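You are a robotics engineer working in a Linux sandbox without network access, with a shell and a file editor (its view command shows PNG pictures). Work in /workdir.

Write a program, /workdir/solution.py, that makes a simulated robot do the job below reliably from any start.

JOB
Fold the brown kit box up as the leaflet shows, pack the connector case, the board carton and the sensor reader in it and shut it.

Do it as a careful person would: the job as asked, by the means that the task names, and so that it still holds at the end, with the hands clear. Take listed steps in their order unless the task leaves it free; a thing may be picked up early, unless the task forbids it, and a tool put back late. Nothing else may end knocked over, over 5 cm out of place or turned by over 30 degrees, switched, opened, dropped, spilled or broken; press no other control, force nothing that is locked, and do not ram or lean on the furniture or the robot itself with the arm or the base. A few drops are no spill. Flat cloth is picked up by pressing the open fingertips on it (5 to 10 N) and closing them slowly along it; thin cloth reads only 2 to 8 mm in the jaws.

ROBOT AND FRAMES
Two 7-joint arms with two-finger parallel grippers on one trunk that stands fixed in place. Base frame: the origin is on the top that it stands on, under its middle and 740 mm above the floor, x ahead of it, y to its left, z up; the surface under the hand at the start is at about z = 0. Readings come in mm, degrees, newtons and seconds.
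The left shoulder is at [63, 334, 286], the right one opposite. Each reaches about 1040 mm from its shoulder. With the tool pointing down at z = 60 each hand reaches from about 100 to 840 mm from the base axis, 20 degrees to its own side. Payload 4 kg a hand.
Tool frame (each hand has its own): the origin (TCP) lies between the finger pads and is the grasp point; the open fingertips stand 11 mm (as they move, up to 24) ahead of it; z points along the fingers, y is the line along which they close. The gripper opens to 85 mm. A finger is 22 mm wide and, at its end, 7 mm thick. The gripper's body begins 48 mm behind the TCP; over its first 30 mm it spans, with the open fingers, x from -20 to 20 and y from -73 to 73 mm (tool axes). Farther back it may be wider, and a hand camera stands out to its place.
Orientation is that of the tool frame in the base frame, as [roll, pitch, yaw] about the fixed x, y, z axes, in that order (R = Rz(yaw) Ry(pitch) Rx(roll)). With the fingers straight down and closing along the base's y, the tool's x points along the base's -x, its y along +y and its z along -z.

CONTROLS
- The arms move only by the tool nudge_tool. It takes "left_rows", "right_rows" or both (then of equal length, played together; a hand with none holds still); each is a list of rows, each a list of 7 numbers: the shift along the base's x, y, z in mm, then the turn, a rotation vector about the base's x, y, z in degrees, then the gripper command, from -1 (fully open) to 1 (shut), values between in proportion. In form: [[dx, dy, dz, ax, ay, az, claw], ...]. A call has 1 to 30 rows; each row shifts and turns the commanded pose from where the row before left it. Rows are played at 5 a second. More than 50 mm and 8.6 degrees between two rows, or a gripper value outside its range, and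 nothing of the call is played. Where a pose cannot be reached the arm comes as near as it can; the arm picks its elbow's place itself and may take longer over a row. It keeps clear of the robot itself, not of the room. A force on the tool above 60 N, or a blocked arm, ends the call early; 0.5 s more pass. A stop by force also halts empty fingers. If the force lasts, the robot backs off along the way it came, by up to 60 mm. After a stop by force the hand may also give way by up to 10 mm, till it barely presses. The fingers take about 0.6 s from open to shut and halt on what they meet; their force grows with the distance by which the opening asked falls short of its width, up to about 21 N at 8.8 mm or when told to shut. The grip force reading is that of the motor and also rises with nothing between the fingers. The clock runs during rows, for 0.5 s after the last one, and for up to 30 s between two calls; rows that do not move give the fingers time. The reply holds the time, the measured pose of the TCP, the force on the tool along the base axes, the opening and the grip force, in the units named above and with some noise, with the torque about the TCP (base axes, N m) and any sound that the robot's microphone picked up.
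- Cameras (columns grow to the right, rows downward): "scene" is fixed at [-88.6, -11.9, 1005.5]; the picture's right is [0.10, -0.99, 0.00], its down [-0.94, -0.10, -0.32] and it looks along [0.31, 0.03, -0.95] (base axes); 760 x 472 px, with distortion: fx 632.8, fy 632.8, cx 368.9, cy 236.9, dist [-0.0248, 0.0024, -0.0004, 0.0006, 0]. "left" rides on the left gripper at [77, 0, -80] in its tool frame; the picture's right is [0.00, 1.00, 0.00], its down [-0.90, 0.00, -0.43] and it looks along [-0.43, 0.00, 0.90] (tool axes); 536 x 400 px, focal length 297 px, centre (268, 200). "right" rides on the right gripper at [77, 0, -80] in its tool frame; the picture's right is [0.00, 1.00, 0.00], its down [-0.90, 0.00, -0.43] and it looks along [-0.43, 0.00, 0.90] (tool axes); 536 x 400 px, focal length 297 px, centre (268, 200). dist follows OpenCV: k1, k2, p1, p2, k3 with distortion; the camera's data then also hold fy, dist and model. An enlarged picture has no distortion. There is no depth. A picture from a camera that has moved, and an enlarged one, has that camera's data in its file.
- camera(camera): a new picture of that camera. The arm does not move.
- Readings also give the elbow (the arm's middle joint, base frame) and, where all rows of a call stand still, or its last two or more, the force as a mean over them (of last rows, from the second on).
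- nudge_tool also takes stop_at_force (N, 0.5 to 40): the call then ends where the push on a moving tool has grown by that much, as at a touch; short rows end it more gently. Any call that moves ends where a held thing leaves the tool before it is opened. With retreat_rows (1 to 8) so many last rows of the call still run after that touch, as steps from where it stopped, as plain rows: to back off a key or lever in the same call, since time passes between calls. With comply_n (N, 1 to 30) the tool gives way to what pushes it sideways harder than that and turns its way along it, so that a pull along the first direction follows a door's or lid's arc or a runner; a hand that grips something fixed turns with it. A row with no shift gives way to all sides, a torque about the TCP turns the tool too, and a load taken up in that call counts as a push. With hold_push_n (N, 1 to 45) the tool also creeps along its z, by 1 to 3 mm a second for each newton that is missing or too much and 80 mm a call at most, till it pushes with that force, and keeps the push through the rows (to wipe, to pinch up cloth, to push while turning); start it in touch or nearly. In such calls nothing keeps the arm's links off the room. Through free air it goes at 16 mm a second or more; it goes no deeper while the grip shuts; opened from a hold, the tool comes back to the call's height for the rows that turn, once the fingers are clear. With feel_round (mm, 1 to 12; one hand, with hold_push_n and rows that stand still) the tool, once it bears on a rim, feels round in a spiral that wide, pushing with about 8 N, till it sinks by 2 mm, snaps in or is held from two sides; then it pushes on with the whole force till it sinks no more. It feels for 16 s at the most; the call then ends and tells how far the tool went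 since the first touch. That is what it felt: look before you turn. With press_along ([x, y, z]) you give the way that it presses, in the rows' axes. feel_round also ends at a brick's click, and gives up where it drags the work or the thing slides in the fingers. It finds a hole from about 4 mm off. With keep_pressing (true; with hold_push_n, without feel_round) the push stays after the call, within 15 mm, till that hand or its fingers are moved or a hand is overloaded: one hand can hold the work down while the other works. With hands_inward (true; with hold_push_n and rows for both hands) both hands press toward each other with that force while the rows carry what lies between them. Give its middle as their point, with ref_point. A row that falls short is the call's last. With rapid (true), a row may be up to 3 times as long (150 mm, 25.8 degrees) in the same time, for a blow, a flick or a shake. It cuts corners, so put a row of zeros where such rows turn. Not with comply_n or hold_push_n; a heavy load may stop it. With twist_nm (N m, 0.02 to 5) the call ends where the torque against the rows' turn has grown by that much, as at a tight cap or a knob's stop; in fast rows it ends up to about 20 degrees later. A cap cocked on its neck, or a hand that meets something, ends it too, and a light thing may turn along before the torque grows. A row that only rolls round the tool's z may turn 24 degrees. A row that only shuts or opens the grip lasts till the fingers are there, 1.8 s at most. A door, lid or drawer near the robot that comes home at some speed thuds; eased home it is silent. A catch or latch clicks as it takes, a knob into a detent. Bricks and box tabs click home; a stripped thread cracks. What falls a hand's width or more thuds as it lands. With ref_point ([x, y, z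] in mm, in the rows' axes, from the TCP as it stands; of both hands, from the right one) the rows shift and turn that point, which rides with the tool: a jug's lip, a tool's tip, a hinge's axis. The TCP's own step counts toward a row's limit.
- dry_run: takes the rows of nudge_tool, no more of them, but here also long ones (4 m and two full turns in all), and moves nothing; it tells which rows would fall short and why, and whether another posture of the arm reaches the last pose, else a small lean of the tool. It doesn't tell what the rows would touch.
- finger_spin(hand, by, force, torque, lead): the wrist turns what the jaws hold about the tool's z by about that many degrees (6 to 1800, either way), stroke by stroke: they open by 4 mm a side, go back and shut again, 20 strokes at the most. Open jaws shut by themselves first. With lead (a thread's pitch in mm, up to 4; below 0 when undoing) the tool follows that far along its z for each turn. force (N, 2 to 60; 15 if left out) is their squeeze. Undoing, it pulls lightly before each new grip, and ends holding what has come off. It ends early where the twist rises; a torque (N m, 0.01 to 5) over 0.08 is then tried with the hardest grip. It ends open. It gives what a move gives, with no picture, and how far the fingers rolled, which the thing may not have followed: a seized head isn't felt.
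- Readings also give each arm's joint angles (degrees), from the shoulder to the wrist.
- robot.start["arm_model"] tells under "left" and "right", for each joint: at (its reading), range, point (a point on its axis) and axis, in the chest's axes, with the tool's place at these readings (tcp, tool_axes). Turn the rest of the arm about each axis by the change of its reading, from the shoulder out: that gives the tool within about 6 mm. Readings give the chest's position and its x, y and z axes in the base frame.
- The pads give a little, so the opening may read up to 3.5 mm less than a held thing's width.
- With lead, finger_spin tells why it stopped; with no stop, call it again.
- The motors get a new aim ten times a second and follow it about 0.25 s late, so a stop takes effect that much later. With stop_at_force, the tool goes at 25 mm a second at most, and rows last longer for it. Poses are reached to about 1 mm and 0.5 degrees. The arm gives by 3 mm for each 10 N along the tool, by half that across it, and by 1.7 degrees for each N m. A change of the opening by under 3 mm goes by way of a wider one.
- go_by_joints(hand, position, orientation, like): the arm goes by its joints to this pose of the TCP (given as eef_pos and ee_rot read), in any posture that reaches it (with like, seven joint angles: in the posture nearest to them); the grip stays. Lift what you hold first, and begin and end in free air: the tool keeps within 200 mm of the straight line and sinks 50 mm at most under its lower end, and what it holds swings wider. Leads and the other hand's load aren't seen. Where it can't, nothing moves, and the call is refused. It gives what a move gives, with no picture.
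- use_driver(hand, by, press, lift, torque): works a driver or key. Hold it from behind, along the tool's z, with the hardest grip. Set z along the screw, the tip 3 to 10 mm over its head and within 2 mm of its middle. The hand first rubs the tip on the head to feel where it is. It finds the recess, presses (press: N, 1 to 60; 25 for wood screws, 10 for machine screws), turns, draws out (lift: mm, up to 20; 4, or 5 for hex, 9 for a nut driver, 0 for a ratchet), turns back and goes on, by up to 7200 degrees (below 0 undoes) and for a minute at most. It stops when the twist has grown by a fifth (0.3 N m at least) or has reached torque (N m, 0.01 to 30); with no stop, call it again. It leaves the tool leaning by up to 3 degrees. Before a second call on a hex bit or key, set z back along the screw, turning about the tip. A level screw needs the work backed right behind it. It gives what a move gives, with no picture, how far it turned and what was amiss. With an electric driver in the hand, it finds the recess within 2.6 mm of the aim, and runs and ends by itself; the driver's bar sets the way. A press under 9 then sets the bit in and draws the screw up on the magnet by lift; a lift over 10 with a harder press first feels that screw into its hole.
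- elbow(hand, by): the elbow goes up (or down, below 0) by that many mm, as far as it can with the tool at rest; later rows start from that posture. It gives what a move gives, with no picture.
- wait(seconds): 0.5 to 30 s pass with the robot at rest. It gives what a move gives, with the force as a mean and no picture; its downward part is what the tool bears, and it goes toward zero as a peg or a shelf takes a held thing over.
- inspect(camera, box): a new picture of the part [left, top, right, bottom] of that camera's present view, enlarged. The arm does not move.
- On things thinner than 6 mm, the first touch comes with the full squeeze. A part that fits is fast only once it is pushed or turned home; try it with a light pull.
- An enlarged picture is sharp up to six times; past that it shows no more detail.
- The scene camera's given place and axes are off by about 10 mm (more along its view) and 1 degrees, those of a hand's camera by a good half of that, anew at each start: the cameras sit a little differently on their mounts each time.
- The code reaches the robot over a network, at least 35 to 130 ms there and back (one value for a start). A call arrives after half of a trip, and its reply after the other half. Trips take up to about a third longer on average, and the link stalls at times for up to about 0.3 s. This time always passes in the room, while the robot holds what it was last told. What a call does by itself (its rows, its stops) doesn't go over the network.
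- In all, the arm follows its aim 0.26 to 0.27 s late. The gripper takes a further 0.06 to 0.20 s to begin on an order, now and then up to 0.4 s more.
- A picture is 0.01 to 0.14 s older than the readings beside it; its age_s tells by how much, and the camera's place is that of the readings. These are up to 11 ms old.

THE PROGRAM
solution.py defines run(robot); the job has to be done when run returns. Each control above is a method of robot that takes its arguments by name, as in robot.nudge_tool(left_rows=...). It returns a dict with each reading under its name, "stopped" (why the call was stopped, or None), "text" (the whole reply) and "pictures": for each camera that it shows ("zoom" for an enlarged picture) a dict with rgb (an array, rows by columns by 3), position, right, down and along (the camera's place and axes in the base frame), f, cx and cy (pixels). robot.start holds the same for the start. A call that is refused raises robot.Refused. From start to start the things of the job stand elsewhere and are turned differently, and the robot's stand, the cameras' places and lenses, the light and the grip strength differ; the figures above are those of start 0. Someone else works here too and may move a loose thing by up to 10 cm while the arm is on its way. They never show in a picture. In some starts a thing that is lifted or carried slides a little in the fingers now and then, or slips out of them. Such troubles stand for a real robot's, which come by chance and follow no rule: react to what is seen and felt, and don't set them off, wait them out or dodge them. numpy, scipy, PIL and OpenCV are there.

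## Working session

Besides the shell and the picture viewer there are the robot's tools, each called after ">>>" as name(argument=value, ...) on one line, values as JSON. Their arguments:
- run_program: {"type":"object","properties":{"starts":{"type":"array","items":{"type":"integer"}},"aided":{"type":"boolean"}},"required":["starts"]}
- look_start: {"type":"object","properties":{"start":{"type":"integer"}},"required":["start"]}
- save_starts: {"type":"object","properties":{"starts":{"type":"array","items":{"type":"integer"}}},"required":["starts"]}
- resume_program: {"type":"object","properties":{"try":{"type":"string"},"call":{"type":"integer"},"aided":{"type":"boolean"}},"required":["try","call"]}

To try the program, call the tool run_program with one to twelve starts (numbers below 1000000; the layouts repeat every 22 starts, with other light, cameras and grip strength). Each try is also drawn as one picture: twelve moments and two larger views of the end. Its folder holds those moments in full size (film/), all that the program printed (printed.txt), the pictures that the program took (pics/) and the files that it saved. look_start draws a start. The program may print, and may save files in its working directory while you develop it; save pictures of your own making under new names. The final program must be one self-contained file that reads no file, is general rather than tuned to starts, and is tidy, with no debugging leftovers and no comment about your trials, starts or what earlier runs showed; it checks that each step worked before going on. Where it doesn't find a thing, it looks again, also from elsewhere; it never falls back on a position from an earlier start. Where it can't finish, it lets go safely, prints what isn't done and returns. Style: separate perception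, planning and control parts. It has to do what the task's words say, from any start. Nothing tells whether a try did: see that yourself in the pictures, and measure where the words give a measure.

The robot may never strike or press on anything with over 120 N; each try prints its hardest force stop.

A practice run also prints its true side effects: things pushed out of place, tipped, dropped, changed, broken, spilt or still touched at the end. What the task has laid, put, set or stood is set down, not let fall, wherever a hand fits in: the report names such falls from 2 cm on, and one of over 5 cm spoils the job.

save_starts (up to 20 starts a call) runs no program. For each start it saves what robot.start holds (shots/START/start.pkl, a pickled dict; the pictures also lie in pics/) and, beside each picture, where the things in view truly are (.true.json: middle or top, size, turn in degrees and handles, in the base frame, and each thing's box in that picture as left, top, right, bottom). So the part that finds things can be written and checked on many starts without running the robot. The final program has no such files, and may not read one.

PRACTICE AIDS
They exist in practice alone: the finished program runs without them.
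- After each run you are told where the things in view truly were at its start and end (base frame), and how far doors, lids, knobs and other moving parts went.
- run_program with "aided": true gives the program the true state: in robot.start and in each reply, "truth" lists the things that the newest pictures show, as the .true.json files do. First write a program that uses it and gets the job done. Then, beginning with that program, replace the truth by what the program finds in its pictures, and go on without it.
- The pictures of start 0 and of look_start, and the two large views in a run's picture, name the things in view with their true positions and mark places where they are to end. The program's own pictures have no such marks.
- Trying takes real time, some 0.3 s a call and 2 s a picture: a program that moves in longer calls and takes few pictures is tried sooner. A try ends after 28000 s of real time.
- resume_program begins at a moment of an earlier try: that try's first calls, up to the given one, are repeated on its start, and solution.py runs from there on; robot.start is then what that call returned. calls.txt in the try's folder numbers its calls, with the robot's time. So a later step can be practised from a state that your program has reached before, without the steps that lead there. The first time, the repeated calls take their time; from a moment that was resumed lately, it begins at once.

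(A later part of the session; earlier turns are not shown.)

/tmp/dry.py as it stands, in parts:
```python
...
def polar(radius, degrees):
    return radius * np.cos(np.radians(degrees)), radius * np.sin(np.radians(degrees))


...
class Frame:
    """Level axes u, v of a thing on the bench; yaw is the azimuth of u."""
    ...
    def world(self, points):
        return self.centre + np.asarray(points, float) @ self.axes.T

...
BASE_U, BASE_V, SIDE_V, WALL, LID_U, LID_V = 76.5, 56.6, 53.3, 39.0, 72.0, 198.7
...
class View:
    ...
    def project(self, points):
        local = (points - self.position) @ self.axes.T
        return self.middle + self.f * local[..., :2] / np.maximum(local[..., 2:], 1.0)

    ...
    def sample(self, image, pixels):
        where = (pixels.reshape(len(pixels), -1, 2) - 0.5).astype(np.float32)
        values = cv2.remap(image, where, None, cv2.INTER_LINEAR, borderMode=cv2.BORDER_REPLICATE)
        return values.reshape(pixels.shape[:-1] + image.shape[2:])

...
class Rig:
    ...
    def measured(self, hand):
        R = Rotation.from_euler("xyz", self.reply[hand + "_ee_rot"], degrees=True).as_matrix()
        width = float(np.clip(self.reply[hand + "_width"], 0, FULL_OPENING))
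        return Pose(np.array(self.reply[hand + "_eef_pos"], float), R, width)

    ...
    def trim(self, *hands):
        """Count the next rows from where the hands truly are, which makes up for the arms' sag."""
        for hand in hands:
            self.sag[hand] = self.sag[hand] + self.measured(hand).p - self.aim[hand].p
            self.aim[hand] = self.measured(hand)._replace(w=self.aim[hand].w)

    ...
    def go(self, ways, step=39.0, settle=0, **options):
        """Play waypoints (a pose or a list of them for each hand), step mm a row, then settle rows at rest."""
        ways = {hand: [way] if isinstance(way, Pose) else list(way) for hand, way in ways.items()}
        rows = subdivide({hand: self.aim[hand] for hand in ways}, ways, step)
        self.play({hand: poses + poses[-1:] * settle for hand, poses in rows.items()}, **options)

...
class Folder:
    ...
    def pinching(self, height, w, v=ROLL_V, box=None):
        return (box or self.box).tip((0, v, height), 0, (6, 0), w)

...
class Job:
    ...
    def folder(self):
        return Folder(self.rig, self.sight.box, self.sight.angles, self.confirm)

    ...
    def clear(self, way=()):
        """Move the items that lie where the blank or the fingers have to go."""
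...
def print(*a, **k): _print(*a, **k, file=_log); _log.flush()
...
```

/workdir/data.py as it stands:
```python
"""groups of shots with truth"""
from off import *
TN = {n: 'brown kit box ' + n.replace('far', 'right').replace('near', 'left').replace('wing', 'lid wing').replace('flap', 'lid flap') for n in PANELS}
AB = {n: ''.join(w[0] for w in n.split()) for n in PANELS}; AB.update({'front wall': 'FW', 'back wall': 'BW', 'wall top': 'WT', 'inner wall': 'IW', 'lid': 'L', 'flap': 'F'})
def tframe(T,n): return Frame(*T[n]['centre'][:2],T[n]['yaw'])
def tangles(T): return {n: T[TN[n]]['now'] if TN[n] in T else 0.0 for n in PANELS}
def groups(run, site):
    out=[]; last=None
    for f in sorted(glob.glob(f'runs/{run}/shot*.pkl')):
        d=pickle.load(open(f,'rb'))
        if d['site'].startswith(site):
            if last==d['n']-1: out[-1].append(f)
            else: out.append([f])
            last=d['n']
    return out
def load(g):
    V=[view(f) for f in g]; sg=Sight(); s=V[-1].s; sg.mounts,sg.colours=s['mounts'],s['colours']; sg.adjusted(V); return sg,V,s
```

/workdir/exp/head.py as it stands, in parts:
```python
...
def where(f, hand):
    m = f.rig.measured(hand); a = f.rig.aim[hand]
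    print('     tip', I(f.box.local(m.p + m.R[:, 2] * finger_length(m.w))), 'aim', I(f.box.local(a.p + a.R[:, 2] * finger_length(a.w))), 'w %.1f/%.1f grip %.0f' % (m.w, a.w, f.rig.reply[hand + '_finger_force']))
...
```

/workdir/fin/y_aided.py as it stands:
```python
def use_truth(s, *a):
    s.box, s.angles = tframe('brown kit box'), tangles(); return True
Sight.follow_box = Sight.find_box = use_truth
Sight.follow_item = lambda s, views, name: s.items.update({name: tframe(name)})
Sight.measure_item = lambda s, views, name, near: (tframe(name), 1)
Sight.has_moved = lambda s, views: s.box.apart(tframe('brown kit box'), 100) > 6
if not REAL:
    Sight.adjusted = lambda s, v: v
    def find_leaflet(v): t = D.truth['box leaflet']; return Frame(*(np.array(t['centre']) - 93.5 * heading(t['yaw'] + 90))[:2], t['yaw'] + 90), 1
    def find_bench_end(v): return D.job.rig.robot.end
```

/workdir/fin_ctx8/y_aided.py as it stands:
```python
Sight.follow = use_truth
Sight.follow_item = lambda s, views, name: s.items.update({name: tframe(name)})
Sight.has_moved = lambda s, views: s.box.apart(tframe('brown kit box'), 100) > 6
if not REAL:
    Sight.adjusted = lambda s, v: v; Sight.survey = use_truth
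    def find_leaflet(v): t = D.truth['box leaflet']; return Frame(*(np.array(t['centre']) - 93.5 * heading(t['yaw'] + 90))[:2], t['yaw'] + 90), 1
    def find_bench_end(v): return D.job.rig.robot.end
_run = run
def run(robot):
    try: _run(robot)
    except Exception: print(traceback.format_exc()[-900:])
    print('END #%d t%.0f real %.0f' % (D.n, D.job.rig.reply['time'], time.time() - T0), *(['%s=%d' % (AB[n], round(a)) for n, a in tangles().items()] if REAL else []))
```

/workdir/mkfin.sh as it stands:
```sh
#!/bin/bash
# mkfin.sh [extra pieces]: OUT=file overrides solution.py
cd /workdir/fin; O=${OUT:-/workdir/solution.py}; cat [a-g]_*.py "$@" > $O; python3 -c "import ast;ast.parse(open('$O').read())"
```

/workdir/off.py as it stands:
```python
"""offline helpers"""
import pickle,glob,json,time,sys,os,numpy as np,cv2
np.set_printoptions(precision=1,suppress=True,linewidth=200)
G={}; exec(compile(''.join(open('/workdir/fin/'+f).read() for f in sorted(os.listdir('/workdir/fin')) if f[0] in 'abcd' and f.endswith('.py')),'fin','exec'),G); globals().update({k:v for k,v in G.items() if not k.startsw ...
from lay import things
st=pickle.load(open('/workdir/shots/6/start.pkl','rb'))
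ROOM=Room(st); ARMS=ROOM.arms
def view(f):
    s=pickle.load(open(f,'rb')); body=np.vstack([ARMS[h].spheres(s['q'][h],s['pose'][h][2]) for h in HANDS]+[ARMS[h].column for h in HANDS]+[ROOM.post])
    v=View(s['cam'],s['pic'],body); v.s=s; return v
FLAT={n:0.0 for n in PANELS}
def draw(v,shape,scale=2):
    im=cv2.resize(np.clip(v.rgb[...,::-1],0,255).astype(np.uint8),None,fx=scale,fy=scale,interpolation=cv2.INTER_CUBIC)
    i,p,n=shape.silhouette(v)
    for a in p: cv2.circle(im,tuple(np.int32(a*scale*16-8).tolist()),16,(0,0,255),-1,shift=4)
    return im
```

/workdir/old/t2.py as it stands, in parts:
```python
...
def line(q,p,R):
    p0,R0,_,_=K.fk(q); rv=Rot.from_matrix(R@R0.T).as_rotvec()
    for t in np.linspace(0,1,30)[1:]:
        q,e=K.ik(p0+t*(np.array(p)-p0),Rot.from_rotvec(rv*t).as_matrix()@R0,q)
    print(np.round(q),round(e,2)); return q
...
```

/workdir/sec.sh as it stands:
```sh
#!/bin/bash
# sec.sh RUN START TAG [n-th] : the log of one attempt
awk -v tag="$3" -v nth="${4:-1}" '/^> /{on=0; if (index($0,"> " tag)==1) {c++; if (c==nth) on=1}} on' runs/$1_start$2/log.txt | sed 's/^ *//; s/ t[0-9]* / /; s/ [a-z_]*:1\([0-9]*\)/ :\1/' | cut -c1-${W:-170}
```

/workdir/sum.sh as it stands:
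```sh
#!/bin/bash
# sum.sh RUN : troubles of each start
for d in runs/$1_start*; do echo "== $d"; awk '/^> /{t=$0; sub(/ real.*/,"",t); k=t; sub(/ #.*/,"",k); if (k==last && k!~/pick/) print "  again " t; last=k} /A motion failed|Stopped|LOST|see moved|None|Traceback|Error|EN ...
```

```bash
cd /workdir && W=150 ./sec.sh 058 5 roll_front 1 | tail -22; echo; W=150 ./sec.sh 058 5 roll_front 2 | head -14;  echo; W=150 ./sec.sh 058 7 roll_front 1 | tail -20 | head -16; echo;  W=150 ./sec.sh 058 7 roll_front 2 | tail -22 | head -18; echo; W=150 ./sec.sh 058 16 roll_front 1 | tail -14 | head -10
```

```text
#247 :412 l F1 2 41 w0 z3.8 r F-1 0 1 w0 z59.4 FW=36 WT=1 IW=1 ffe=85 nfe=79
#248 :413 l F0 2 41 w0 z3.8 r F0 1 0 w42 z16.1 
#249 :417 l F1 2 42 w0 z3.8 r F0 -1 1 w41 z69.9 FW=89 WT=6 IW=4 ffe=90 ns=81 nfe=89
#250 :418 l F0 1 41 w0 z3.8 r F1 -1 4 w42 z46.3 FW=91 WT=70 IW=13 ffe=95 ns=84 nfe=100
#251 :433 l F0 1 41 w0 z3.8 r F-1 0 4 w36 z34.8 WT=94 IW=11 fs=90 ns=90 nfe=94
#252 :435 l F0 1 41 w0 z3.8 r F0 0 0 w38 z6.0 FW=87 WT=78 IW=51 fs=89 ffe=89 nfe=89
#253 :436 l F-1 0 40 w0 z4.0 r F-2 16 -6 w26 z4.1 FW=89 WT=5 IW=137 box=(235 -33 1 y1)
#254 :435 l F1 0 41 w0 z4.0 r F8 -4 6 w39 z8.4 FW=87 WT=16 IW=93 fs=88 ns=89
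#255 :436 l F0 0 41 w0 z4.0 r F6 8 0 w37 z5.2 FW=78 WT=-2 IW=124 ffe=88 nfe=88
#256 :435 l F-2 0 41 w0 z4.0 r F-8 -4 6 w38 z6.4 FW=85 WT=12 IW=81 BW=1 ffe=89 ns=88 nfe=89 box=(233 -33 1 y0)
#257 :436 l F-2 0 41 w0 z4.0 r F-9 -1 0 w37 z4.3 FW=77 WT=-7 IW=100 fs=87 ffe=88 nfe=88
#258 :455 l F-1 -1 41 w0 z4.0 r F0 -1 -1 w50 z8.7 FW=74 WT=15 IW=73
#259 :456 l F0 0 40 w0 z4.0 r F0 0 0 w50 z79.3 FW=51 WT=16 ffe=85 nfe=85
#260 :457 l F0 -1 0 w0 z33.7 BW=0 box=(233 -33 2 y0)
A motion failed: the tabs did not click home
#261 :244 l F-1 0 0 w0 z94.8 
#262 :244 r F0 0 0 w50 z139.2 
#263 :648 J 
#264 :648 J 
#265 :648 l F-1 0 0 w0 z155.8 r F0 1 1 w50 z159.7 
see box 2.0/0.6 n277 s0.83 FW 50/51 WT 57/16 IW 31/72 fs 89/87 ffe 85/85 ns 88/87 nfe 87/84
see sens 0.4/0.0 0.72 0.73

> roll_front #267 real 886
#268 :283 J 
#269 :283 J 
#270 :283 l F0 0 1 w0 z57.2 r F0 0 0 w42 z97.7 
see still n126 s0.71 d0.6
#273 :284 l F1 0 0 w0 z11.3 r F0 1 0 w42 z73.0 
see still n72 s0.60 d1.1
#276 :289 l F-4 0 40 w0 z4.0 r F0 1 0 w42 z67.0 box=(233 -33 1 y0)
#277 :290 l F-4 1 39 w0 z4.0 
#278 :428 l F-3 1 39 w0 z4.0 r F0 -7 14 w43 z41.2 FW=50 WT=44 IW=78 ffe=87 ns=87 nfe=86 box=(234 -33 1 y0)
#279 :433 l F-3 1 39 w0 z4.0 r F-1 -13 24 w37 z40.7 FW=53 WT=65 IW=59 fs=90 ffe=98 ns=90 nfe=99 box=(234 -33 1 y1)
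#280 :435 l F0 1 3 w0 z4.8 r F1 0 2 w55 z37.0 FW=44 WT=94 IW=2 fs=88 ffe=86 ns=88 nfe=84 box=(236 -32 2 y2) stopped in row 7 (right hand): the force o
A motion failed: stopped in row 7 (right hand): the force on the tool passed its limit at 66 N (the readings are from after the stop); the commanded p
#281 :240 l F0 1 4 w0 z4.8 r F0 -1 0 w63 z40.8 FW=49 WT=70 IW=6 fs=87 ffe=85

#265 :435 l F0 2 38 w0 z3.8 r F0 -2 1 w40 z15.2 FW=85 WT=30 IW=34 fs=86 ffe=89 ns=85 nfe=89 stopped in row 7 (right hand): the held thing left the too
#266 :435 l F0 2 40 w0 z3.8 r F1 -3 9 w39 z8.2 FW=87 WT=27 IW=47
#267 :436 l F0 2 39 w0 z3.8 r F1 -1 3 w37 z7.3 FW=76 WT=26 IW=58 ffe=88 nfe=87
#268 :435 l F0 2 40 w0 z3.8 r F7 -2 9 w39 z8.1 FW=89 IW=40 ffe=89 nfe=89
#269 :436 l F0 2 40 w0 z3.8 r F6 -3 3 w37 z7.7 FW=79 WT=18 IW=56 ffe=88 nfe=88 box=(231 -33 1 y0)
#270 :435 l F-2 2 40 w0 z3.8 r F3 -2 0 w37 z8.9 FW=86 WT=25 IW=34 ffe=89 nfe=89 stopped in row 5 (right hand): the held thing left the tool
#271 :435 l F-1 2 39 w0 z3.8 r F-7 -3 7 w38 z7.2 FW=84 IW=38
#272 :436 l F0 1 39 w0 z3.8 r F-7 -3 5 w36 z6.6 FW=75 WT=18 IW=52 ffe=87 nfe=87
#273 :455 l F-1 2 40 w0 z3.8 r F0 -2 1 w50 z8.9 FW=71 WT=26 IW=28 nfe=86
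#274 :456 l F0 3 40 w0 z3.8 r F0 0 -1 w50 z79.6 FW=51 WT=27 IW=29 fs=85 ffe=83 ns=84 nfe=83
#275 :457 l F0 0 0 w0 z34.1 nfe=82 box=(231 -33 2 y0)
A motion failed: the tabs did not click home
! roll_front :244 -1 l-r 11 7 | 9 lj4
#276 :244 l F1 -1 0 w0 z94.7 
#277 :244 r F0 0 -1 w50 z138.9 
#278 :648 J 

#292 :290 l F-2 5 40 w0 z4.0 
#293 :428 l F-3 5 41 w0 z4.0 r F-2 0 1 w42 z43.7 FW=82 WT=51 IW=54 fs=84 ffe=88 ns=83 nfe=88
#294 :433 l F-2 4 41 w0 z4.0 r F1 0 2 w35 z31.5 FW=86 WT=57 IW=65 ffe=89 ns=84 nfe=89
#295 :435 l F-3 5 40 w0 z4.0 r F-2 1 1 w36 z5.4 FW=85 WT=60 IW=74 fs=86 ns=86
#296 :436 l F-2 4 41 w0 z4.0 r F0 3 -2 w9 z4.1 FW=91 WT=58 IW=121 fs=87 ffe=90 ns=87 nfe=90
#297 :451 l F-3 3 39 w0 z4.1 r F1 3 0 w9 z12.5 IW=122
#298 :452 l F-3 3 40 w0 z4.1 r F-3 -2 35 w9 z12.0 WT=60 IW=119
#299 :451 l F-2 3 41 w0 z4.1 r F1 1 1 w9 z12.7 WT=58 IW=122
#300 :452 l F-3 4 40 w0 z4.1 r F-2 -4 35 w9 z11.0 WT=60 IW=119
#301 :451 l F-2 4 40 w0 z4.1 r F1 3 0 w9 z12.6 WT=58 IW=121 fs=88 ns=88
#302 :452 l F-2 3 39 w0 z4.1 r F-4 -2 35 w9 z11.1 WT=60 IW=119
#303 :455 l F-3 3 39 w0 z4.1 r F0 -2 1 w51 z9.0 FW=70 WT=32 IW=71 fs=87 ffe=87 ns=86 nfe=87
#304 :456 l F-3 3 40 w0 z4.1 r F-1 0 0 w50 z78.6 FW=52 fs=86 ffe=84 ns=85 nfe=83
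#305 :457 l F0 1 0 w0 z34.3 box=(232 -33 2 y0)
A motion failed: the tabs did not click home
#306 :244 l F0 0 -1 w0 z95.7 
#307 :244 r F-1 0 0 w50 z138.8 
#308 :648 J 

#259 :436 l F0 3 40 w0 z3.9 r F2 -3 3 w38 z7.5 FW=75 WT=48 IW=21 fs=86 ffe=88 nfe=88
#260 :435 l F-1 2 40 w0 z3.9 r F-10 -3 7 w40 z6.4 FW=86 WT=45 IW=16 ffe=89 ns=87 nfe=89
#261 :436 l F0 3 39 w0 z3.7 r F-6 -2 0 w40 z5.8 FW=74 WT=50 IW=22 ffe=87 nfe=88
#262 :455 l F0 2 40 w0 z3.7 r F1 -1 1 w50 z8.0 WT=40 IW=16
#263 :456 l F0 3 39 w0 z3.7 r F0 1 0 w50 z78.6 FW=51 WT=43 ffe=83 nfe=84
#264 :457 l F-1 0 0 w0 z34.5 box=(233 -33 2 y0)
A motion failed: the tabs did not click home
#265 :244 l F0 0 0 w0 z95.7 
#266 :244 r F0 1 0 w50 z138.5 
#267 :648 J 
```

```bash
cd /workdir && grep -n "" solution.py | sed -n '/def raise_front/,/def drag/p' | grep "rig\.\|engage" | cut -c1-110; for s in 3 4 9 17; do echo == $s; W=130 ./sec.sh 058 $s roll_front 1 | grep -A9 "squeeze\|:14[01]" | sed -n '1,40p' | grep -v "see\| J " | tail -12 | head -8; done
```

```text
1407:            self.engage(RIGHT, ON_BASE, [beside(0, 8, 55), beside(0, 8, 6), beside(0, 6, -1)], 40, 50)
1408:            rig.go({RIGHT: beside(0, -6, -1)}, 4, 1)
1409:            rig.go({RIGHT: [beside(a, -6, -1) for a in (*range(5, 45, 5), 50, 60, 70, 80)]}, 8)
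1410:            if rig.force(RIGHT) @ self.box.axes[:, 0] < 2.5:
1412:            rig.go({RIGHT: [beside(70, -4), beside(60, 10)]}, 15)
1413:            rig.go({RIGHT: [beside(60, 10, 20)] + behind}, 25, 1)
1414:            rig.trim(RIGHT)
1416:            self.engage(RIGHT, ON_BASE, behind + behind[1:], 40, 50)
1417:        rig.go({RIGHT: [wall(a) for a in range(20, 91, 10)]}, 10)
1418:        rig.go({RIGHT: [roof(a) for a in range(75, -1, -15)]}, 6)
1427:        self.engage(RIGHT, ON_BASE, [raised(way[0], z) for z in (40, 16, 8)], 40, 50)
1428:        self.rig.go({RIGHT: way}, 6)
1433:        rig.go({RIGHT: [self.astride(-24.5, 35), self.astride(-24.5, 30, 35)]}, 8, 2)
1435:            rig.go({RIGHT: [self.astride(-24.5, 9, 35, u), self.astride(-24.5, 3.5, 35, 0)]}, 6, 1)
1436:            rig.go({RIGHT: [self.pinching(3.5, w, -59 + max(w, 11) / 2) for w in (31, 26, 21, 16, 11, 6, 
1437:            if rig.measured(RIGHT).w < 12:
1443:        rig.sounds.clear()
1445:            self.engage(RIGHT, ON_BASE, [self.pinching(z, 35) for z in (60, 46, 30)], 40, 50)
1446:            rig.go({RIGHT: [self.pinching(4, 35), self.pinching(4, 0)]}, 6, 3)
1450:        for _ in range(3 if 6 < rig.measured(RIGHT).w < 12 else 0):
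1451:            rig.go({RIGHT: [self.pinching(z, w) for z, w in ((4, 14), (4, 14), (4, 14), (12, 14), (12, 0)
1452:            rig.go({RIGHT: self.pinching(-2, 0)}, 3, 1)
1453:            if "click" in rig.sounds:
1455:        rig.go({RIGHT: [self.pinching(8, 0), self.astride(-19, 8, 50, 0)]}, 3, 3)
1456:        rig.lift(RIGHT, by=70)
1457:        rig.lift(LEFT)
1458:        if "click" not in rig.sounds:
== 3
== 4
== 9
== 17
```

```bash
cd /workdir && cat > roll.py <<'EOF'
import sys,re,glob
for d in sorted(glob.glob(f'runs/{sys.argv[1]}_start*')):
    L=open(d+'/log.txt').read().split('\n'); st={}; on=False; last=''
    for l in L:
        st.update(re.findall(r' (FW|WT|IW|fs|ns|ffe|nfe)=(-?\d+)',l))
        if l.startswith('  see box'): last=l
        if l.startswith('> '):
            on=l.startswith('> roll'); n=0
            if on: print(d[5:],l.split(' t')[0][12:],last[5:22],'fs%s ns%s ears %s %s'%(st['fs'],st['ns'],st['ffe'],st['nfe']))
        m=re.search(r'(raise_front|regain_front|squeeze_front|roll_front):(\d+).* r F(\S+ \S+ \S+) w(\d+) z(\S+)',l)
        if on and m:
            n+=1
            if m.group(1)=='raise_front' and int(m.group(2))<int(sys.argv[2]) or int(m.group(4))>=50: continue
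            print('    ',m.group(2)[-2:],'F',m.group(3),'w'+m.group(4),'z'+m.group(5),'|',st['FW'],st['WT'],st['IW'],'s',st['fs'],st['ns'],'e',st['ffe'],st['nfe'],'CLICK' if 'click' in l else '')
EOF
python3 roll.py 058 1417 | awk '/^058/{c++; n=0} {n++} n<=8' | head -120
```

```text
058_start16  #238  box 1.3/-0.2 n28 fs86 ns88 ears 82 81
     17 F 2 -2 -1 w42 z69.1 | 91 6 5 s 83 82 e 90 90 
     18 F -1 1 6 w45 z47.1 | 92 63 14 s 82 82 e 102 102 
     33 F 0 -3 4 w37 z33.6 | 91 93 14 s 90 90 e 94 94 
     35 F 0 -3 3 w40 z5.9 | 84 48 16 s 88 89 e 89 89 
     36 F 0 -1 1 w38 z6.7 | 73 50 21 s 87 88 e 87 88 
     35 F 1 -2 8 w38 z8.4 | 87 42 15 s 87 88 e 89 89 
     36 F 2 -3 3 w38 z7.5 | 75 48 21 s 86 88 e 88 88 
058_start16  #271  box 0.6/0.2 n254 fs86 ns87 ears 83 84
     28 F -1 0 2 w42 z42.4 | 86 76 24 s 86 86 e 92 90 
     33 F 0 -1 3 w35 z31.1 | 87 89 28 s 88 88 e 90 90 
     35 F -1 3 2 w36 z4.6 | 88 98 37 s 90 90 e 89 89 
     36 F -2 1 2 w9 z5.2 | 90 71 109 s 89 90 e 90 90 
     51 F -1 3 1 w10 z13.0 | 90 77 103 s 89 90 e 90 90 
     52 F -2 -2 30 w9 z9.6 | 90 83 98 s 89 90 e 90 90 CLICK
058_start17  #231  box 0.9/-0.0 n28 fs87 ns87 ears 82 80
     17 F -1 -2 0 w42 z67.7 | 90 6 5 s 83 81 e 90 90 
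     18 F -1 0 6 w44 z47.1 | 92 63 14 s 82 82 e 102 102 
     33 F 0 0 3 w36 z33.5 | 90 91 18 s 89 89 e 95 95 
     35 F -4 1 1 w37 z4.6 | 87 95 36 s 90 90 e 89 89 
     36 F -5 -1 4 w9 z5.3 | 90 72 108 s 89 90 e 90 90 
     51 F 1 -1 -1 w10 z13.6 | 90 76 105 s 89 90 e 90 90 
     52 F -2 -4 34 w10 z10.0 | 90 81 100 s 89 90 e 90 90 CLICK
058_start3  #237  box 0.4/-0.3 n28 fs87 ns88 ears 84 81
     17 F 0 -2 0 w42 z70.9 | 91 6 5 s 86 82 e 90 90 
     18 F -3 0 3 w43 z48.3 | 91 66 13 s 85 84 e 97 98 
     33 F -2 -2 5 w36 z36.0 | 91 90 12 s 89 89 e 96 96 
     35 F -1 -2 6 w37 z8.6 | 91 98 34 s 91 91 e 93 93 
     36 F 0 -5 8 w9 z6.7 | 90 72 108 s 90 90 e 90 90 
     51 F 1 -3 0 w9 z13.9 | 90 75 106 s 90 90 e 90 90 
     52 F -2 -6 35 w9 z13.8 | 90 75 105 s 90 90 e 90 90 
058_start4  #260  box 0.6/-0.5 n26 fs87 ns84 ears 83 81
     17 F 1 -2 0 w42 z69.6 | 90 6 4 s 83 81 e 90 90 
     18 F 2 0 5 w43 z47.1 | 92 67 13 s 83 83 e 102 102 
     33 F 2 0 3 w36 z34.7 | 91 88 18 s 89 89 e 96 96 
     35 F -2 3 2 w36 z6.6 | 90 98 36 s 90 90 e 92 92 
     36 F -1 1 3 w10 z6.3 | 90 70 110 s 90 90 e 90 90 
     51 F 1 0 -1 w10 z14.2 | 90 76 104 s 90 90 e 90 90 
     52 F -2 -4 37 w10 z13.3 | 90 82 99 s 90 90 e 90 90 CLICK
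058_start5  #234  box 1.1/0.3 n302 fs87 ns88 ears 85 79
     17 F 0 -1 1 w41 z69.9 | 89 6 4 s 86 81 e 90 89 
     18 F 1 -1 4 w42 z46.3 | 91 70 13 s 86 84 e 95 100 
     33 F -1 0 4 w36 z34.8 | 91 94 11 s 90 90 e 95 94 
     35 F 0 0 0 w38 z6.0 | 87 78 51 s 89 90 e 89 89 
     36 F -2 16 -6 w26 z4.1 | 89 5 137 s 89 90 e 89 89 
     35 F 8 -4 6 w39 z8.4 | 87 16 93 s 88 89 e 89 89 
     36 F 6 8 0 w37 z5.2 | 78 -2 124 s 88 89 e 88 88 
058_start5  #267  box 2.0/0.6 n277 fs87 ns88 ears 85 85
     28 F 0 -7 14 w43 z41.2 | 50 44 78 s 87 87 e 87 86 
     33 F -1 -13 24 w37 z40.7 | 53 65 59 s 90 90 e 98 99 
058_start5  #288  box 1.1/-0.3 n26 fs87 ns88 ears 85 84
     28 F 0 0 2 w42 z36.7 | 79 88 27 s 92 90 e 97 89 
     33 F 0 -1 0 w35 z31.9 | 85 87 31 s 89 90 e 89 89 
     35 F -1 1 -1 w35 z4.7 | 87 95 42 s 90 90 e 89 89 
     36 F 2 -1 3 w10 z5.3 | 90 73 107 s 89 90 e 90 90 
     51 F 1 4 0 w10 z12.6 | 90 83 97 s 89 90 e 90 90 CLICK
     52 F -4 -2 36 w10 z12.4 | 90 84 97 s 89 90 e 90 90 
058_start7  #247  box 0.2/-0.5 n31 fs84 ns85 ears 83 82
     17 F 0 -1 0 w42 z68.9 | 90 6 5 s 82 82 e 90 90 
     18 F -2 0 7 w44 z47.0 | 92 61 17 s 82 82 e 102 102 
     33 F -1 -2 10 w37 z34.8 | 91 54 58 s 84 84 e 98 98 
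     35 F 0 -2 1 w40 z15.2 | 85 30 34 s 86 85 e 89 89 
     35 F 1 -3 9 w39 z8.2 | 87 27 47 s 86 85 e 89 89 
     36 F 1 -1 3 w37 z7.3 | 76 26 58 s 86 85 e 88 87 
     35 F 7 -2 9 w39 z8.1 | 89 26 40 s 86 85 e 89 89 
058_start7  #282  box 0.9/0.1 n264 fs85 ns84 ears 83 82
     28 F -2 0 1 w42 z43.7 | 82 51 54 s 84 83 e 88 88 
     33 F 1 0 2 w35 z31.5 | 86 57 65 s 84 84 e 89 89 
     35 F -2 1 1 w36 z5.4 | 85 60 74 s 86 86 e 89 89 
     36 F 0 3 -2 w9 z4.1 | 91 58 121 s 87 87 e 90 90 
     51 F 1 3 0 w9 z12.5 | 91 58 122 s 87 87 e 90 90 
     52 F -3 -2 35 w9 z12.0 | 91 60 119 s 87 87 e 90 90 
     51 F 1 1 1 w9 z12.7 | 91 58 122 s 87 87 e 90 90 
058_start7  #312  box 1.1/0.0 n304 fs86 ns85 ears 84 83
     28 F -1 -9 18 w45 z41.4 | 52 51 67 s 85 84 e 83 86 
     33 F -1 -12 28 w38 z41.5 | 59 73 48 s 90 90 e 91 96 
058_start7  #333  box 0.6/-0.4 n31 fs86 ns85 ears 84 83
     28 F 0 -4 6 w43 z37.0 | 42 106 12 s 90 90 e 87 88 
     33 F 0 -13 17 w38 z36.2 | 44 118 -3 s 91 90 e 102 102 
058_start7  #354  box 2.4/-0.2 n32 fs86 ns85 ears 83 82
     28 F 0 -1 3 w42 z38.6 | 82 87 22 s 91 92 e 102 107 
     33 F 0 -3 10 w36 z34.3 | 83 78 38 s 88 92 e 89 104 
     35 F -3 -1 1 w36 z26.6 | 86 86 39 s 88 88 e 90 89 
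     35 F 0 3 0 w35 z5.6 | 88 96 42 s 90 90 e 89 89 
     36 F -1 2 1 w9 z5.5 | 90 75 105 s 89 88 e 90 90 
     51 F 0 2 0 w10 z13.0 | 89 83 98 s 89 88 e 90 90 CLICK
     52 F -3 -4 34 w10 z11.4 | 90 84 97 s 89 88 e 90 90 
058_start9  #248  box 0.7/-0.1 n31 fs85 ns88 ears 85 81
     17 F 0 -2 0 w42 z68.7 | 90 5 4 s 84 82 e 90 90 
     18 F -1 0 5 w43 z44.9 | 91 71 13 s 86 85 e 98 99 
     33 F 0 -1 4 w36 z32.9 | 91 96 12 s 91 90 e 94 94 
     35 F -2 2 1 w35 z5.3 | 90 98 38 s 91 91 e 92 92 
     36 F -2 0 4 w9 z5.2 | 90 71 109 s 89 90 e 90 90 
     51 F -1 0 0 w9 z11.8 | 90 78 102 s 89 90 e 90 90 
     52 F -2 -3 38 w9 z11.5 | 90 80 101 s 89 90 e 90 90 
```

```bash
cd /workdir && cat mkexp.sh exp/head.py; ls exp; grep -n "#24[4-9]\|#25[0-9]" runs/058_start7/log.txt | cut -c1-120 | head -14; sed -n 245,250p runs/058_start7/calls.txt | cut -c1-100
```

```text
#!/bin/bash
cd /workdir; ./mkfin.sh x_dev.py y_aided.py ../exp/head.py ../exp/$1.py

# ---- experiment harness ----
def snap(rig, hand, name):
    p = rig.call('camera', camera=hand)['pictures'][hand]
    cv2.imwrite('e_%s.png' % name, np.asarray(p['rgb'])[..., ::-1])
def begin(robot, end=410.0):
    job = Job(robot); r = job.rig
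    job.views = lambda hands: [note(r.call('camera', camera=h)) for h in hands]
    job.views(HANDS); note(r.call('camera', camera='scene')); use_truth(job.sight)
    t = D.truth.get('box leaflet')
    if t: job.room.leaflet = Frame(*(np.array(t['centre']) - 93.5 * heading(t['yaw'] + 90))[:2], t['yaw'] + 90)
    job.room.bench_end = end; job.room.box = Shape(job.sight.box, job.sight.angles).points
    print(changes()); return job
def where(f, hand):
    m = f.rig.measured(hand); a = f.rig.aim[hand]
    print('     tip', I(f.box.local(m.p + m.R[:, 2] * finger_length(m.w))), 'aim', I(f.box.local(a.p + a.R[:, 2] * finger_length(a.w))), 'w %.1f/%.1f grip %.0f' % (m.w, a.w, f.rig.reply[hand + '_finger_force']))
def run(robot):
    try: experiment(begin(robot))
    except Exception: print(traceback.format_exc()[-900:])
    print('END real %.0f' % (time.time() - T0))
head.py
roll1.py
roll2.py
244:  #244 t522 attempt:1648 J 
245:  #245 t523 attempt:1648 l F-1 0 -1 w0 z156.3 r F0 0 0 w0 z156.0 
248:> roll_front #247 t523 real 742
249:  #248 t535 engage:1283 J 
250:  #249 t539 engage:1283 J 
251:  #250 t540 engage:1283 l F0 0 0 w0 z58.1 r F0 0 0 w0 z55.0 
253:  #253 t542 engage:1284 l F-1 -1 0 w0 z12.4 r F0 0 -1 w0 z6.9 
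255:  #256 t544 engage:1289 l F-2 3 46 w0 z3.8 r F0 -3 5 w0 z-0.1 box=(232 -33 1 y1)
256:  #257 t546 engage:1290 l F0 2 39 w0 z3.8 r F-1 -2 4 w0 z-0.1 
257:  #258 t548 raise_front:1408 l F0 2 39 w0 z3.8 r F7 -2 4 w0 z0.0 
258:  #259 t551 raise_front:1409 l F0 2 39 w0 z3.8 r F7 -2 1 w0 z66.3 FW=76 WT=5 IW=3 fs=83 ffe=87 ns=83 nfe=87 box=(232
245 523.0 s nudge_tool
246 523.2 s camera
247 523.3 s camera
248 535.4 s go_by_joints
249 539.2 s go_by_joints
250 540.2 s nudge_tool
```

```bash
cd /workdir && cat > t_tab.py <<'EOF'
from data import *
g=groups('058_start7','look')[-12]
for g in groups('058_start7','look'):
    sg,V,s=load(g)
    if s['tag'].startswith('stand near'): break
b=tframe(s['truth'],'brown kit box'); S=6
u,v=np.meshgrid(np.arange(-85,85,1/S),np.arange(-150,-35,1/S)); x=[w for w in V if w.hand=='right'][0]
im=x.sample(np.asarray(x.s['pic']['rgb'],np.float32),x.project(b.world(np.dstack([u,v,0*u+3]))))[::-1,:,::-1].astype(np.uint8).copy()
for k in range(-80,81,10): cv2.line(im,((k+85)*S,0),((k+85)*S,10),(0,0,255)); cv2.putText(im,str(k),((k+85)*S-10,25),0,.4,(0,0,255))
for k in range(-150,-35,10): cv2.line(im,(0,(-35-k)*S),(10,(-35-k)*S),(0,0,255)); cv2.putText(im,str(k),(12,(-35-k)*S),0,.4,(0,0,255))
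cv2.imwrite('v/a.png',im)
EOF
python3 t_tab.py
```

```text
(no output)
```

View /workdir/v/a.png

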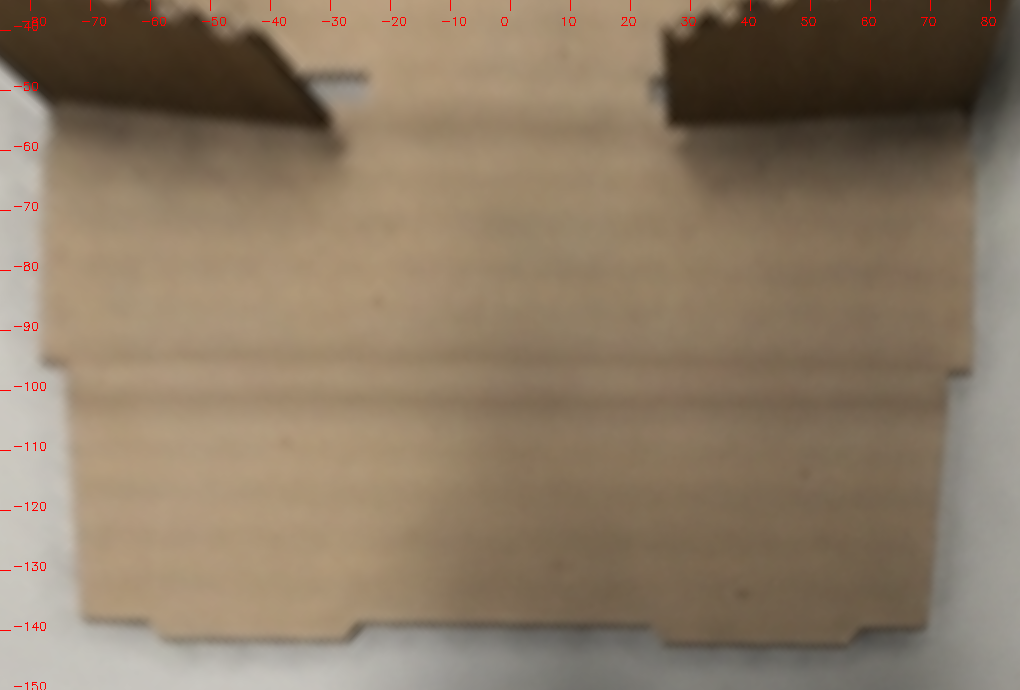

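```bash
cd /workdir && cat > exp/roll3.py <<'EOF'
import json
V = json.load(open('/workdir/exp/var.json'))
def experiment(job):
    rig = job.rig; b = job.sight.box; dv, dz = V.get('dv', 0), V.get('dz', 0)
    job.sight.box = Frame(*b.world((0, dv, 0))[:2], b.yaw); job.sight.box.centre[2] = dz
    f = job.folder(); A = f.astride
    rig.aim[RIGHT] = rig.aim[RIGHT]._replace(w=42.0); rig.trim(RIGHT)
    def wall(a):
        reach, height = polar(82, a)
        return A(-BASE_V - reach - np.interp(a, (20, 90), (4, 8)), height - 14)
    def roof(a):
        reach, height = polar(np.interp(a, (45, 90), (V['rho'], 27)), a)
        return A(-BASE_V + reach - 6.5 - polar(1.5, a)[1], 41 + height + polar(1.5, a)[0])
    rig.go({RIGHT: [wall(a) for a in range(20, 91, 10)]}, 10)
    rig.go({RIGHT: [roof(a) for a in range(75, V['amin'] - 1, -15)]}, 4, 1)
    for way, step in V['ways']:
        rig.go({RIGHT: [A(v, z, w, u) for v, z, w, u in way]}, step, 1)
    where(f, RIGHT)
    rig.sounds.clear()
    for _ in range(2 if 6 < rig.measured(RIGHT).w < 12 else 0):
        rig.go({RIGHT: [f.pinching(z, w) for z, w in ((4, 14), (4, 14), (4, 14), (12, 14), (12, 0))]}, 4, 3)
        rig.go({RIGHT: f.pinching(-2, 0)}, 3, 1)
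        if "click" in rig.sounds: break
EOF
cat > exp/var.json <<'EOF'
{"rho":17,"amin":0,"ways":[[[[-24.5,40,42,24],[-24.5,35,42,24],[-24.5,30,35,24]],6],
[[[-26,20,33.5,8]],5],[[[-28,10,31,-8]],5],[[[-30,3.5,29,4]],4],
[[[-34,3.5,25,-6],[-38,3.5,21,0],[-43,3.5,16,0],[-48,3.5,11,0],[-50.5,3.5,6,0],[-53.5,3.5,0,0],[-53.5,3.5,0,0]],4]]}
EOF
./mkexp.sh roll3; cat > exr.sh <<'EOF'
#!/bin/bash
d=$(ls -d runs/* | tail -1); python3 - $d <<'E'
import sys,re
st={}
for l in open(sys.argv[1]+'/log.txt'):
    st.update(re.findall(r'\b(FW|WT|IW|fs|ns|ffe|nfe)=(-?\d+)',l))
    m=re.search(r' r F(\S+ \S+ \S+) w(\d+) z(\S+)',l)
    if m: print('F',m.group(1),'w'+m.group(2),'z'+m.group(3),'|',st['FW'],st['WT'],st['IW'],'=%d'%(int(st['FW'])+int(st['WT'])+int(st['IW'])-180),'s',st['fs'],st['ns'],'e',st['ffe'],st['nfe'],'CLICK' if 'click' in l else '','STOP' if 'stopped' in l else '', ''.join(re.findall(r'box=\(.*?\)',l)))
    elif 'Error' in l or 'Fault' in l or 'tip' in l: print(l.strip()[:150])
E
EOF
chmod +x exr.sh
```

```text
(no output)
```

>>> resume_program(try="058_start7", call=261, aided=true)

```text
start 7: the program ran to its end; ended at 581 s after 10 calls; force stops 0; side effects: kit box is still touched; kit box front is still touched; kit box inner is still touched; picture: runs/059_start7/film.png
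truly, at the start (base frame, mm): brown kit box middle [167.0, 18.0, 2.0], turned -2.0 degrees; connector case middle [320.0, 218.0, 9.0], turned -154.0 degrees; brown kit box inside top [167.0, 19.0, 3.0], turned -2.0 degrees; board carton middle [239.0, 339.0, 9.0], turned 129.0 degrees; sensor reader middle [242.0, -243.0, 9.0], turned 148.0 degrees; box leaflet middle [514.0, 119.0, 133.0], turned -92.0 degrees; brown kit box right side middle [263.0, 14.0, 2.0], turned to 0.0 degrees (shut 90.0, open 0.0); brown kit box right front ear middle [260.0, -63.0, 2.0], turned to -0.0 degrees (shut 90.0, open 0.0); brown kit box right back ear middle [266.0, 89.0, 2.0], turned to 0.0 degrees (shut 90.0, open 0.0); brown kit box right lid wing middle [259.0, 164.0, 2.0], turned to 0.0 degrees (shut 90.0, open 0.0); brown kit box front wall middle [164.0, -59.0, 2.0], turned to -0.0 degrees (shut 90.0, open 0.0); brown kit box wall top middle [163.0, -81.0, 2.0], turned to -0.0 degrees (shut 90.0, open 0.0); brown kit box back wall middle [170.0, 94.0, 2.0], turned to -0.0 degrees (shut 90.0, open 0.0); brown kit box inner wall middle [162.0, -104.0, 2.0], turned to 0.0 degrees (shut 90.0, open 0.0); brown kit box lid middle [173.0, 165.0, 2.0], turned to -0.0 degrees (shut 90.0, open 0.0); brown kit box left side middle [71.0, 21.0, 2.0], turned to 0.0 degrees (shut 90.0, open 0.0)
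truly, at the end (base frame, mm): brown kit box middle [231.0, -33.0, 1.0], turned 0.0 degrees; connector case middle [321.0, 278.0, 9.0], turned -90.0 degrees; brown kit box inside top [231.0, -31.0, 3.0], turned 0.0 degrees; board carton middle [320.0, 355.0, 9.0], turned 90.0 degrees; sensor reader middle [325.0, -246.0, 9.0], turned 90.0 degrees; brown kit box wall top middle [231.0, -90.0, 42.0], turned to 72.3 degrees (shut 90.0, open 0.0); brown kit box front wall middle [231.0, -92.0, 21.0], turned to 84.2 degrees (shut 90.0, open 0.0); brown kit box inner wall middle [231.0, -68.0, 45.0], turned to 18.5 degrees (shut 90.0, open 0.0); brown kit box back wall middle [231.0, 43.0, 1.0], turned to 0.4 degrees (shut 90.0, open 0.0); brown kit box right front ear middle [290.0, -74.0, 24.0], turned to 118.9 degrees (shut 90.0, open 0.0); brown kit box right back ear middle [289.0, 23.0, 24.0], turned to 82.5 degrees (shut 90.0, open 0.0); brown kit box left front ear middle [172.0, -74.0, 24.0], turned to 120.6 degrees (shut 90.0, open 0.0); brown kit box left back ear middle [172.0, 23.0, 25.0], turned to 81.3 degrees (shut 90.0, open 0.0); brown kit box right side middle [311.0, -33.0, 21.0], turned to 79.6 degrees (shut 90.0, open 0.0); brown kit box left side middle [151.0, -33.0, 21.0], turned to 79.2 degrees (shut 90.0, open 0.0); brown kit box lid middle [230.0, 114.0, 2.0], turned to 0.1 degrees (shut 90.0, open 0.0)
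truly, parts that move: brown kit box right side turns from 90 (shut) to 0 (open) degrees: 0 at the start, 0 to 160.2 on the way, 79.6 at the end; brown kit box right front ear turns from 90 (shut) to 0 (open) degrees: -0 at the start, -73.2 to 156.6 on the way, 118.9 at the end; brown kit box right back ear turns from 90 (shut) to 0 (open) degrees: 0 at the start, -76 to 157.3 on the way, 82.5 at the end; brown kit box right lid wing turns from 90 (shut) to 0 (open) degrees: 0 at the start, 0 to 0.3 on the way, 0.2 at the end; brown kit box front wall turns from 90 (shut) to 0 (open) degrees: -0 at the start, -0.1 to 103.8 on the way, 84.2 at the end; brown kit box wall top turns from 90 (shut) to 0 (open) degrees: -0 at the start, -0.3 to 72.3 on the way, 72.3 at the end; brown kit box back wall turns from 90 (shut) to 0 (open) degrees: -0 at the start, -0.2 to 0.4 on the way, 0.4 at the end; brown kit box inner wall turns from 90 (shut) to 0 (open) degrees: 0 at the start, 0 to 18.5 on the way, 18.5 at the end
```

```bash
cd /workdir; ./exr.sh
```

```text
F -1 -2 0 w42 z69.5 | 89 6 5 =-80 s 83 82 e 89 89   
F 0 -3 5 w45 z46.8 | 92 18 11 =-59 s 82 81 e 107 105   
F 0 -1 6 w40 z34.5 | 104 29 12 =-35 s 69 68 e 144 141   
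F 2 -1 6 w39 z24.9 | 101 44 10 =-25 s 68 66 e 130 126   
F 17 -4 15 w38 z19.6 | 99 51 15 =-15 s 71 71 e 129 129   
F -5 -1 21 w41 z14.9 | 96 58 18 =-8 s 76 76 e 128 129   
F 2 3 13 w38 z12.6 | 84 72 18 =-6 s 80 79 e 119 121   
tip 2 -50 13 aim 0 -54 5 w 37.9/0.0 grip 9
```

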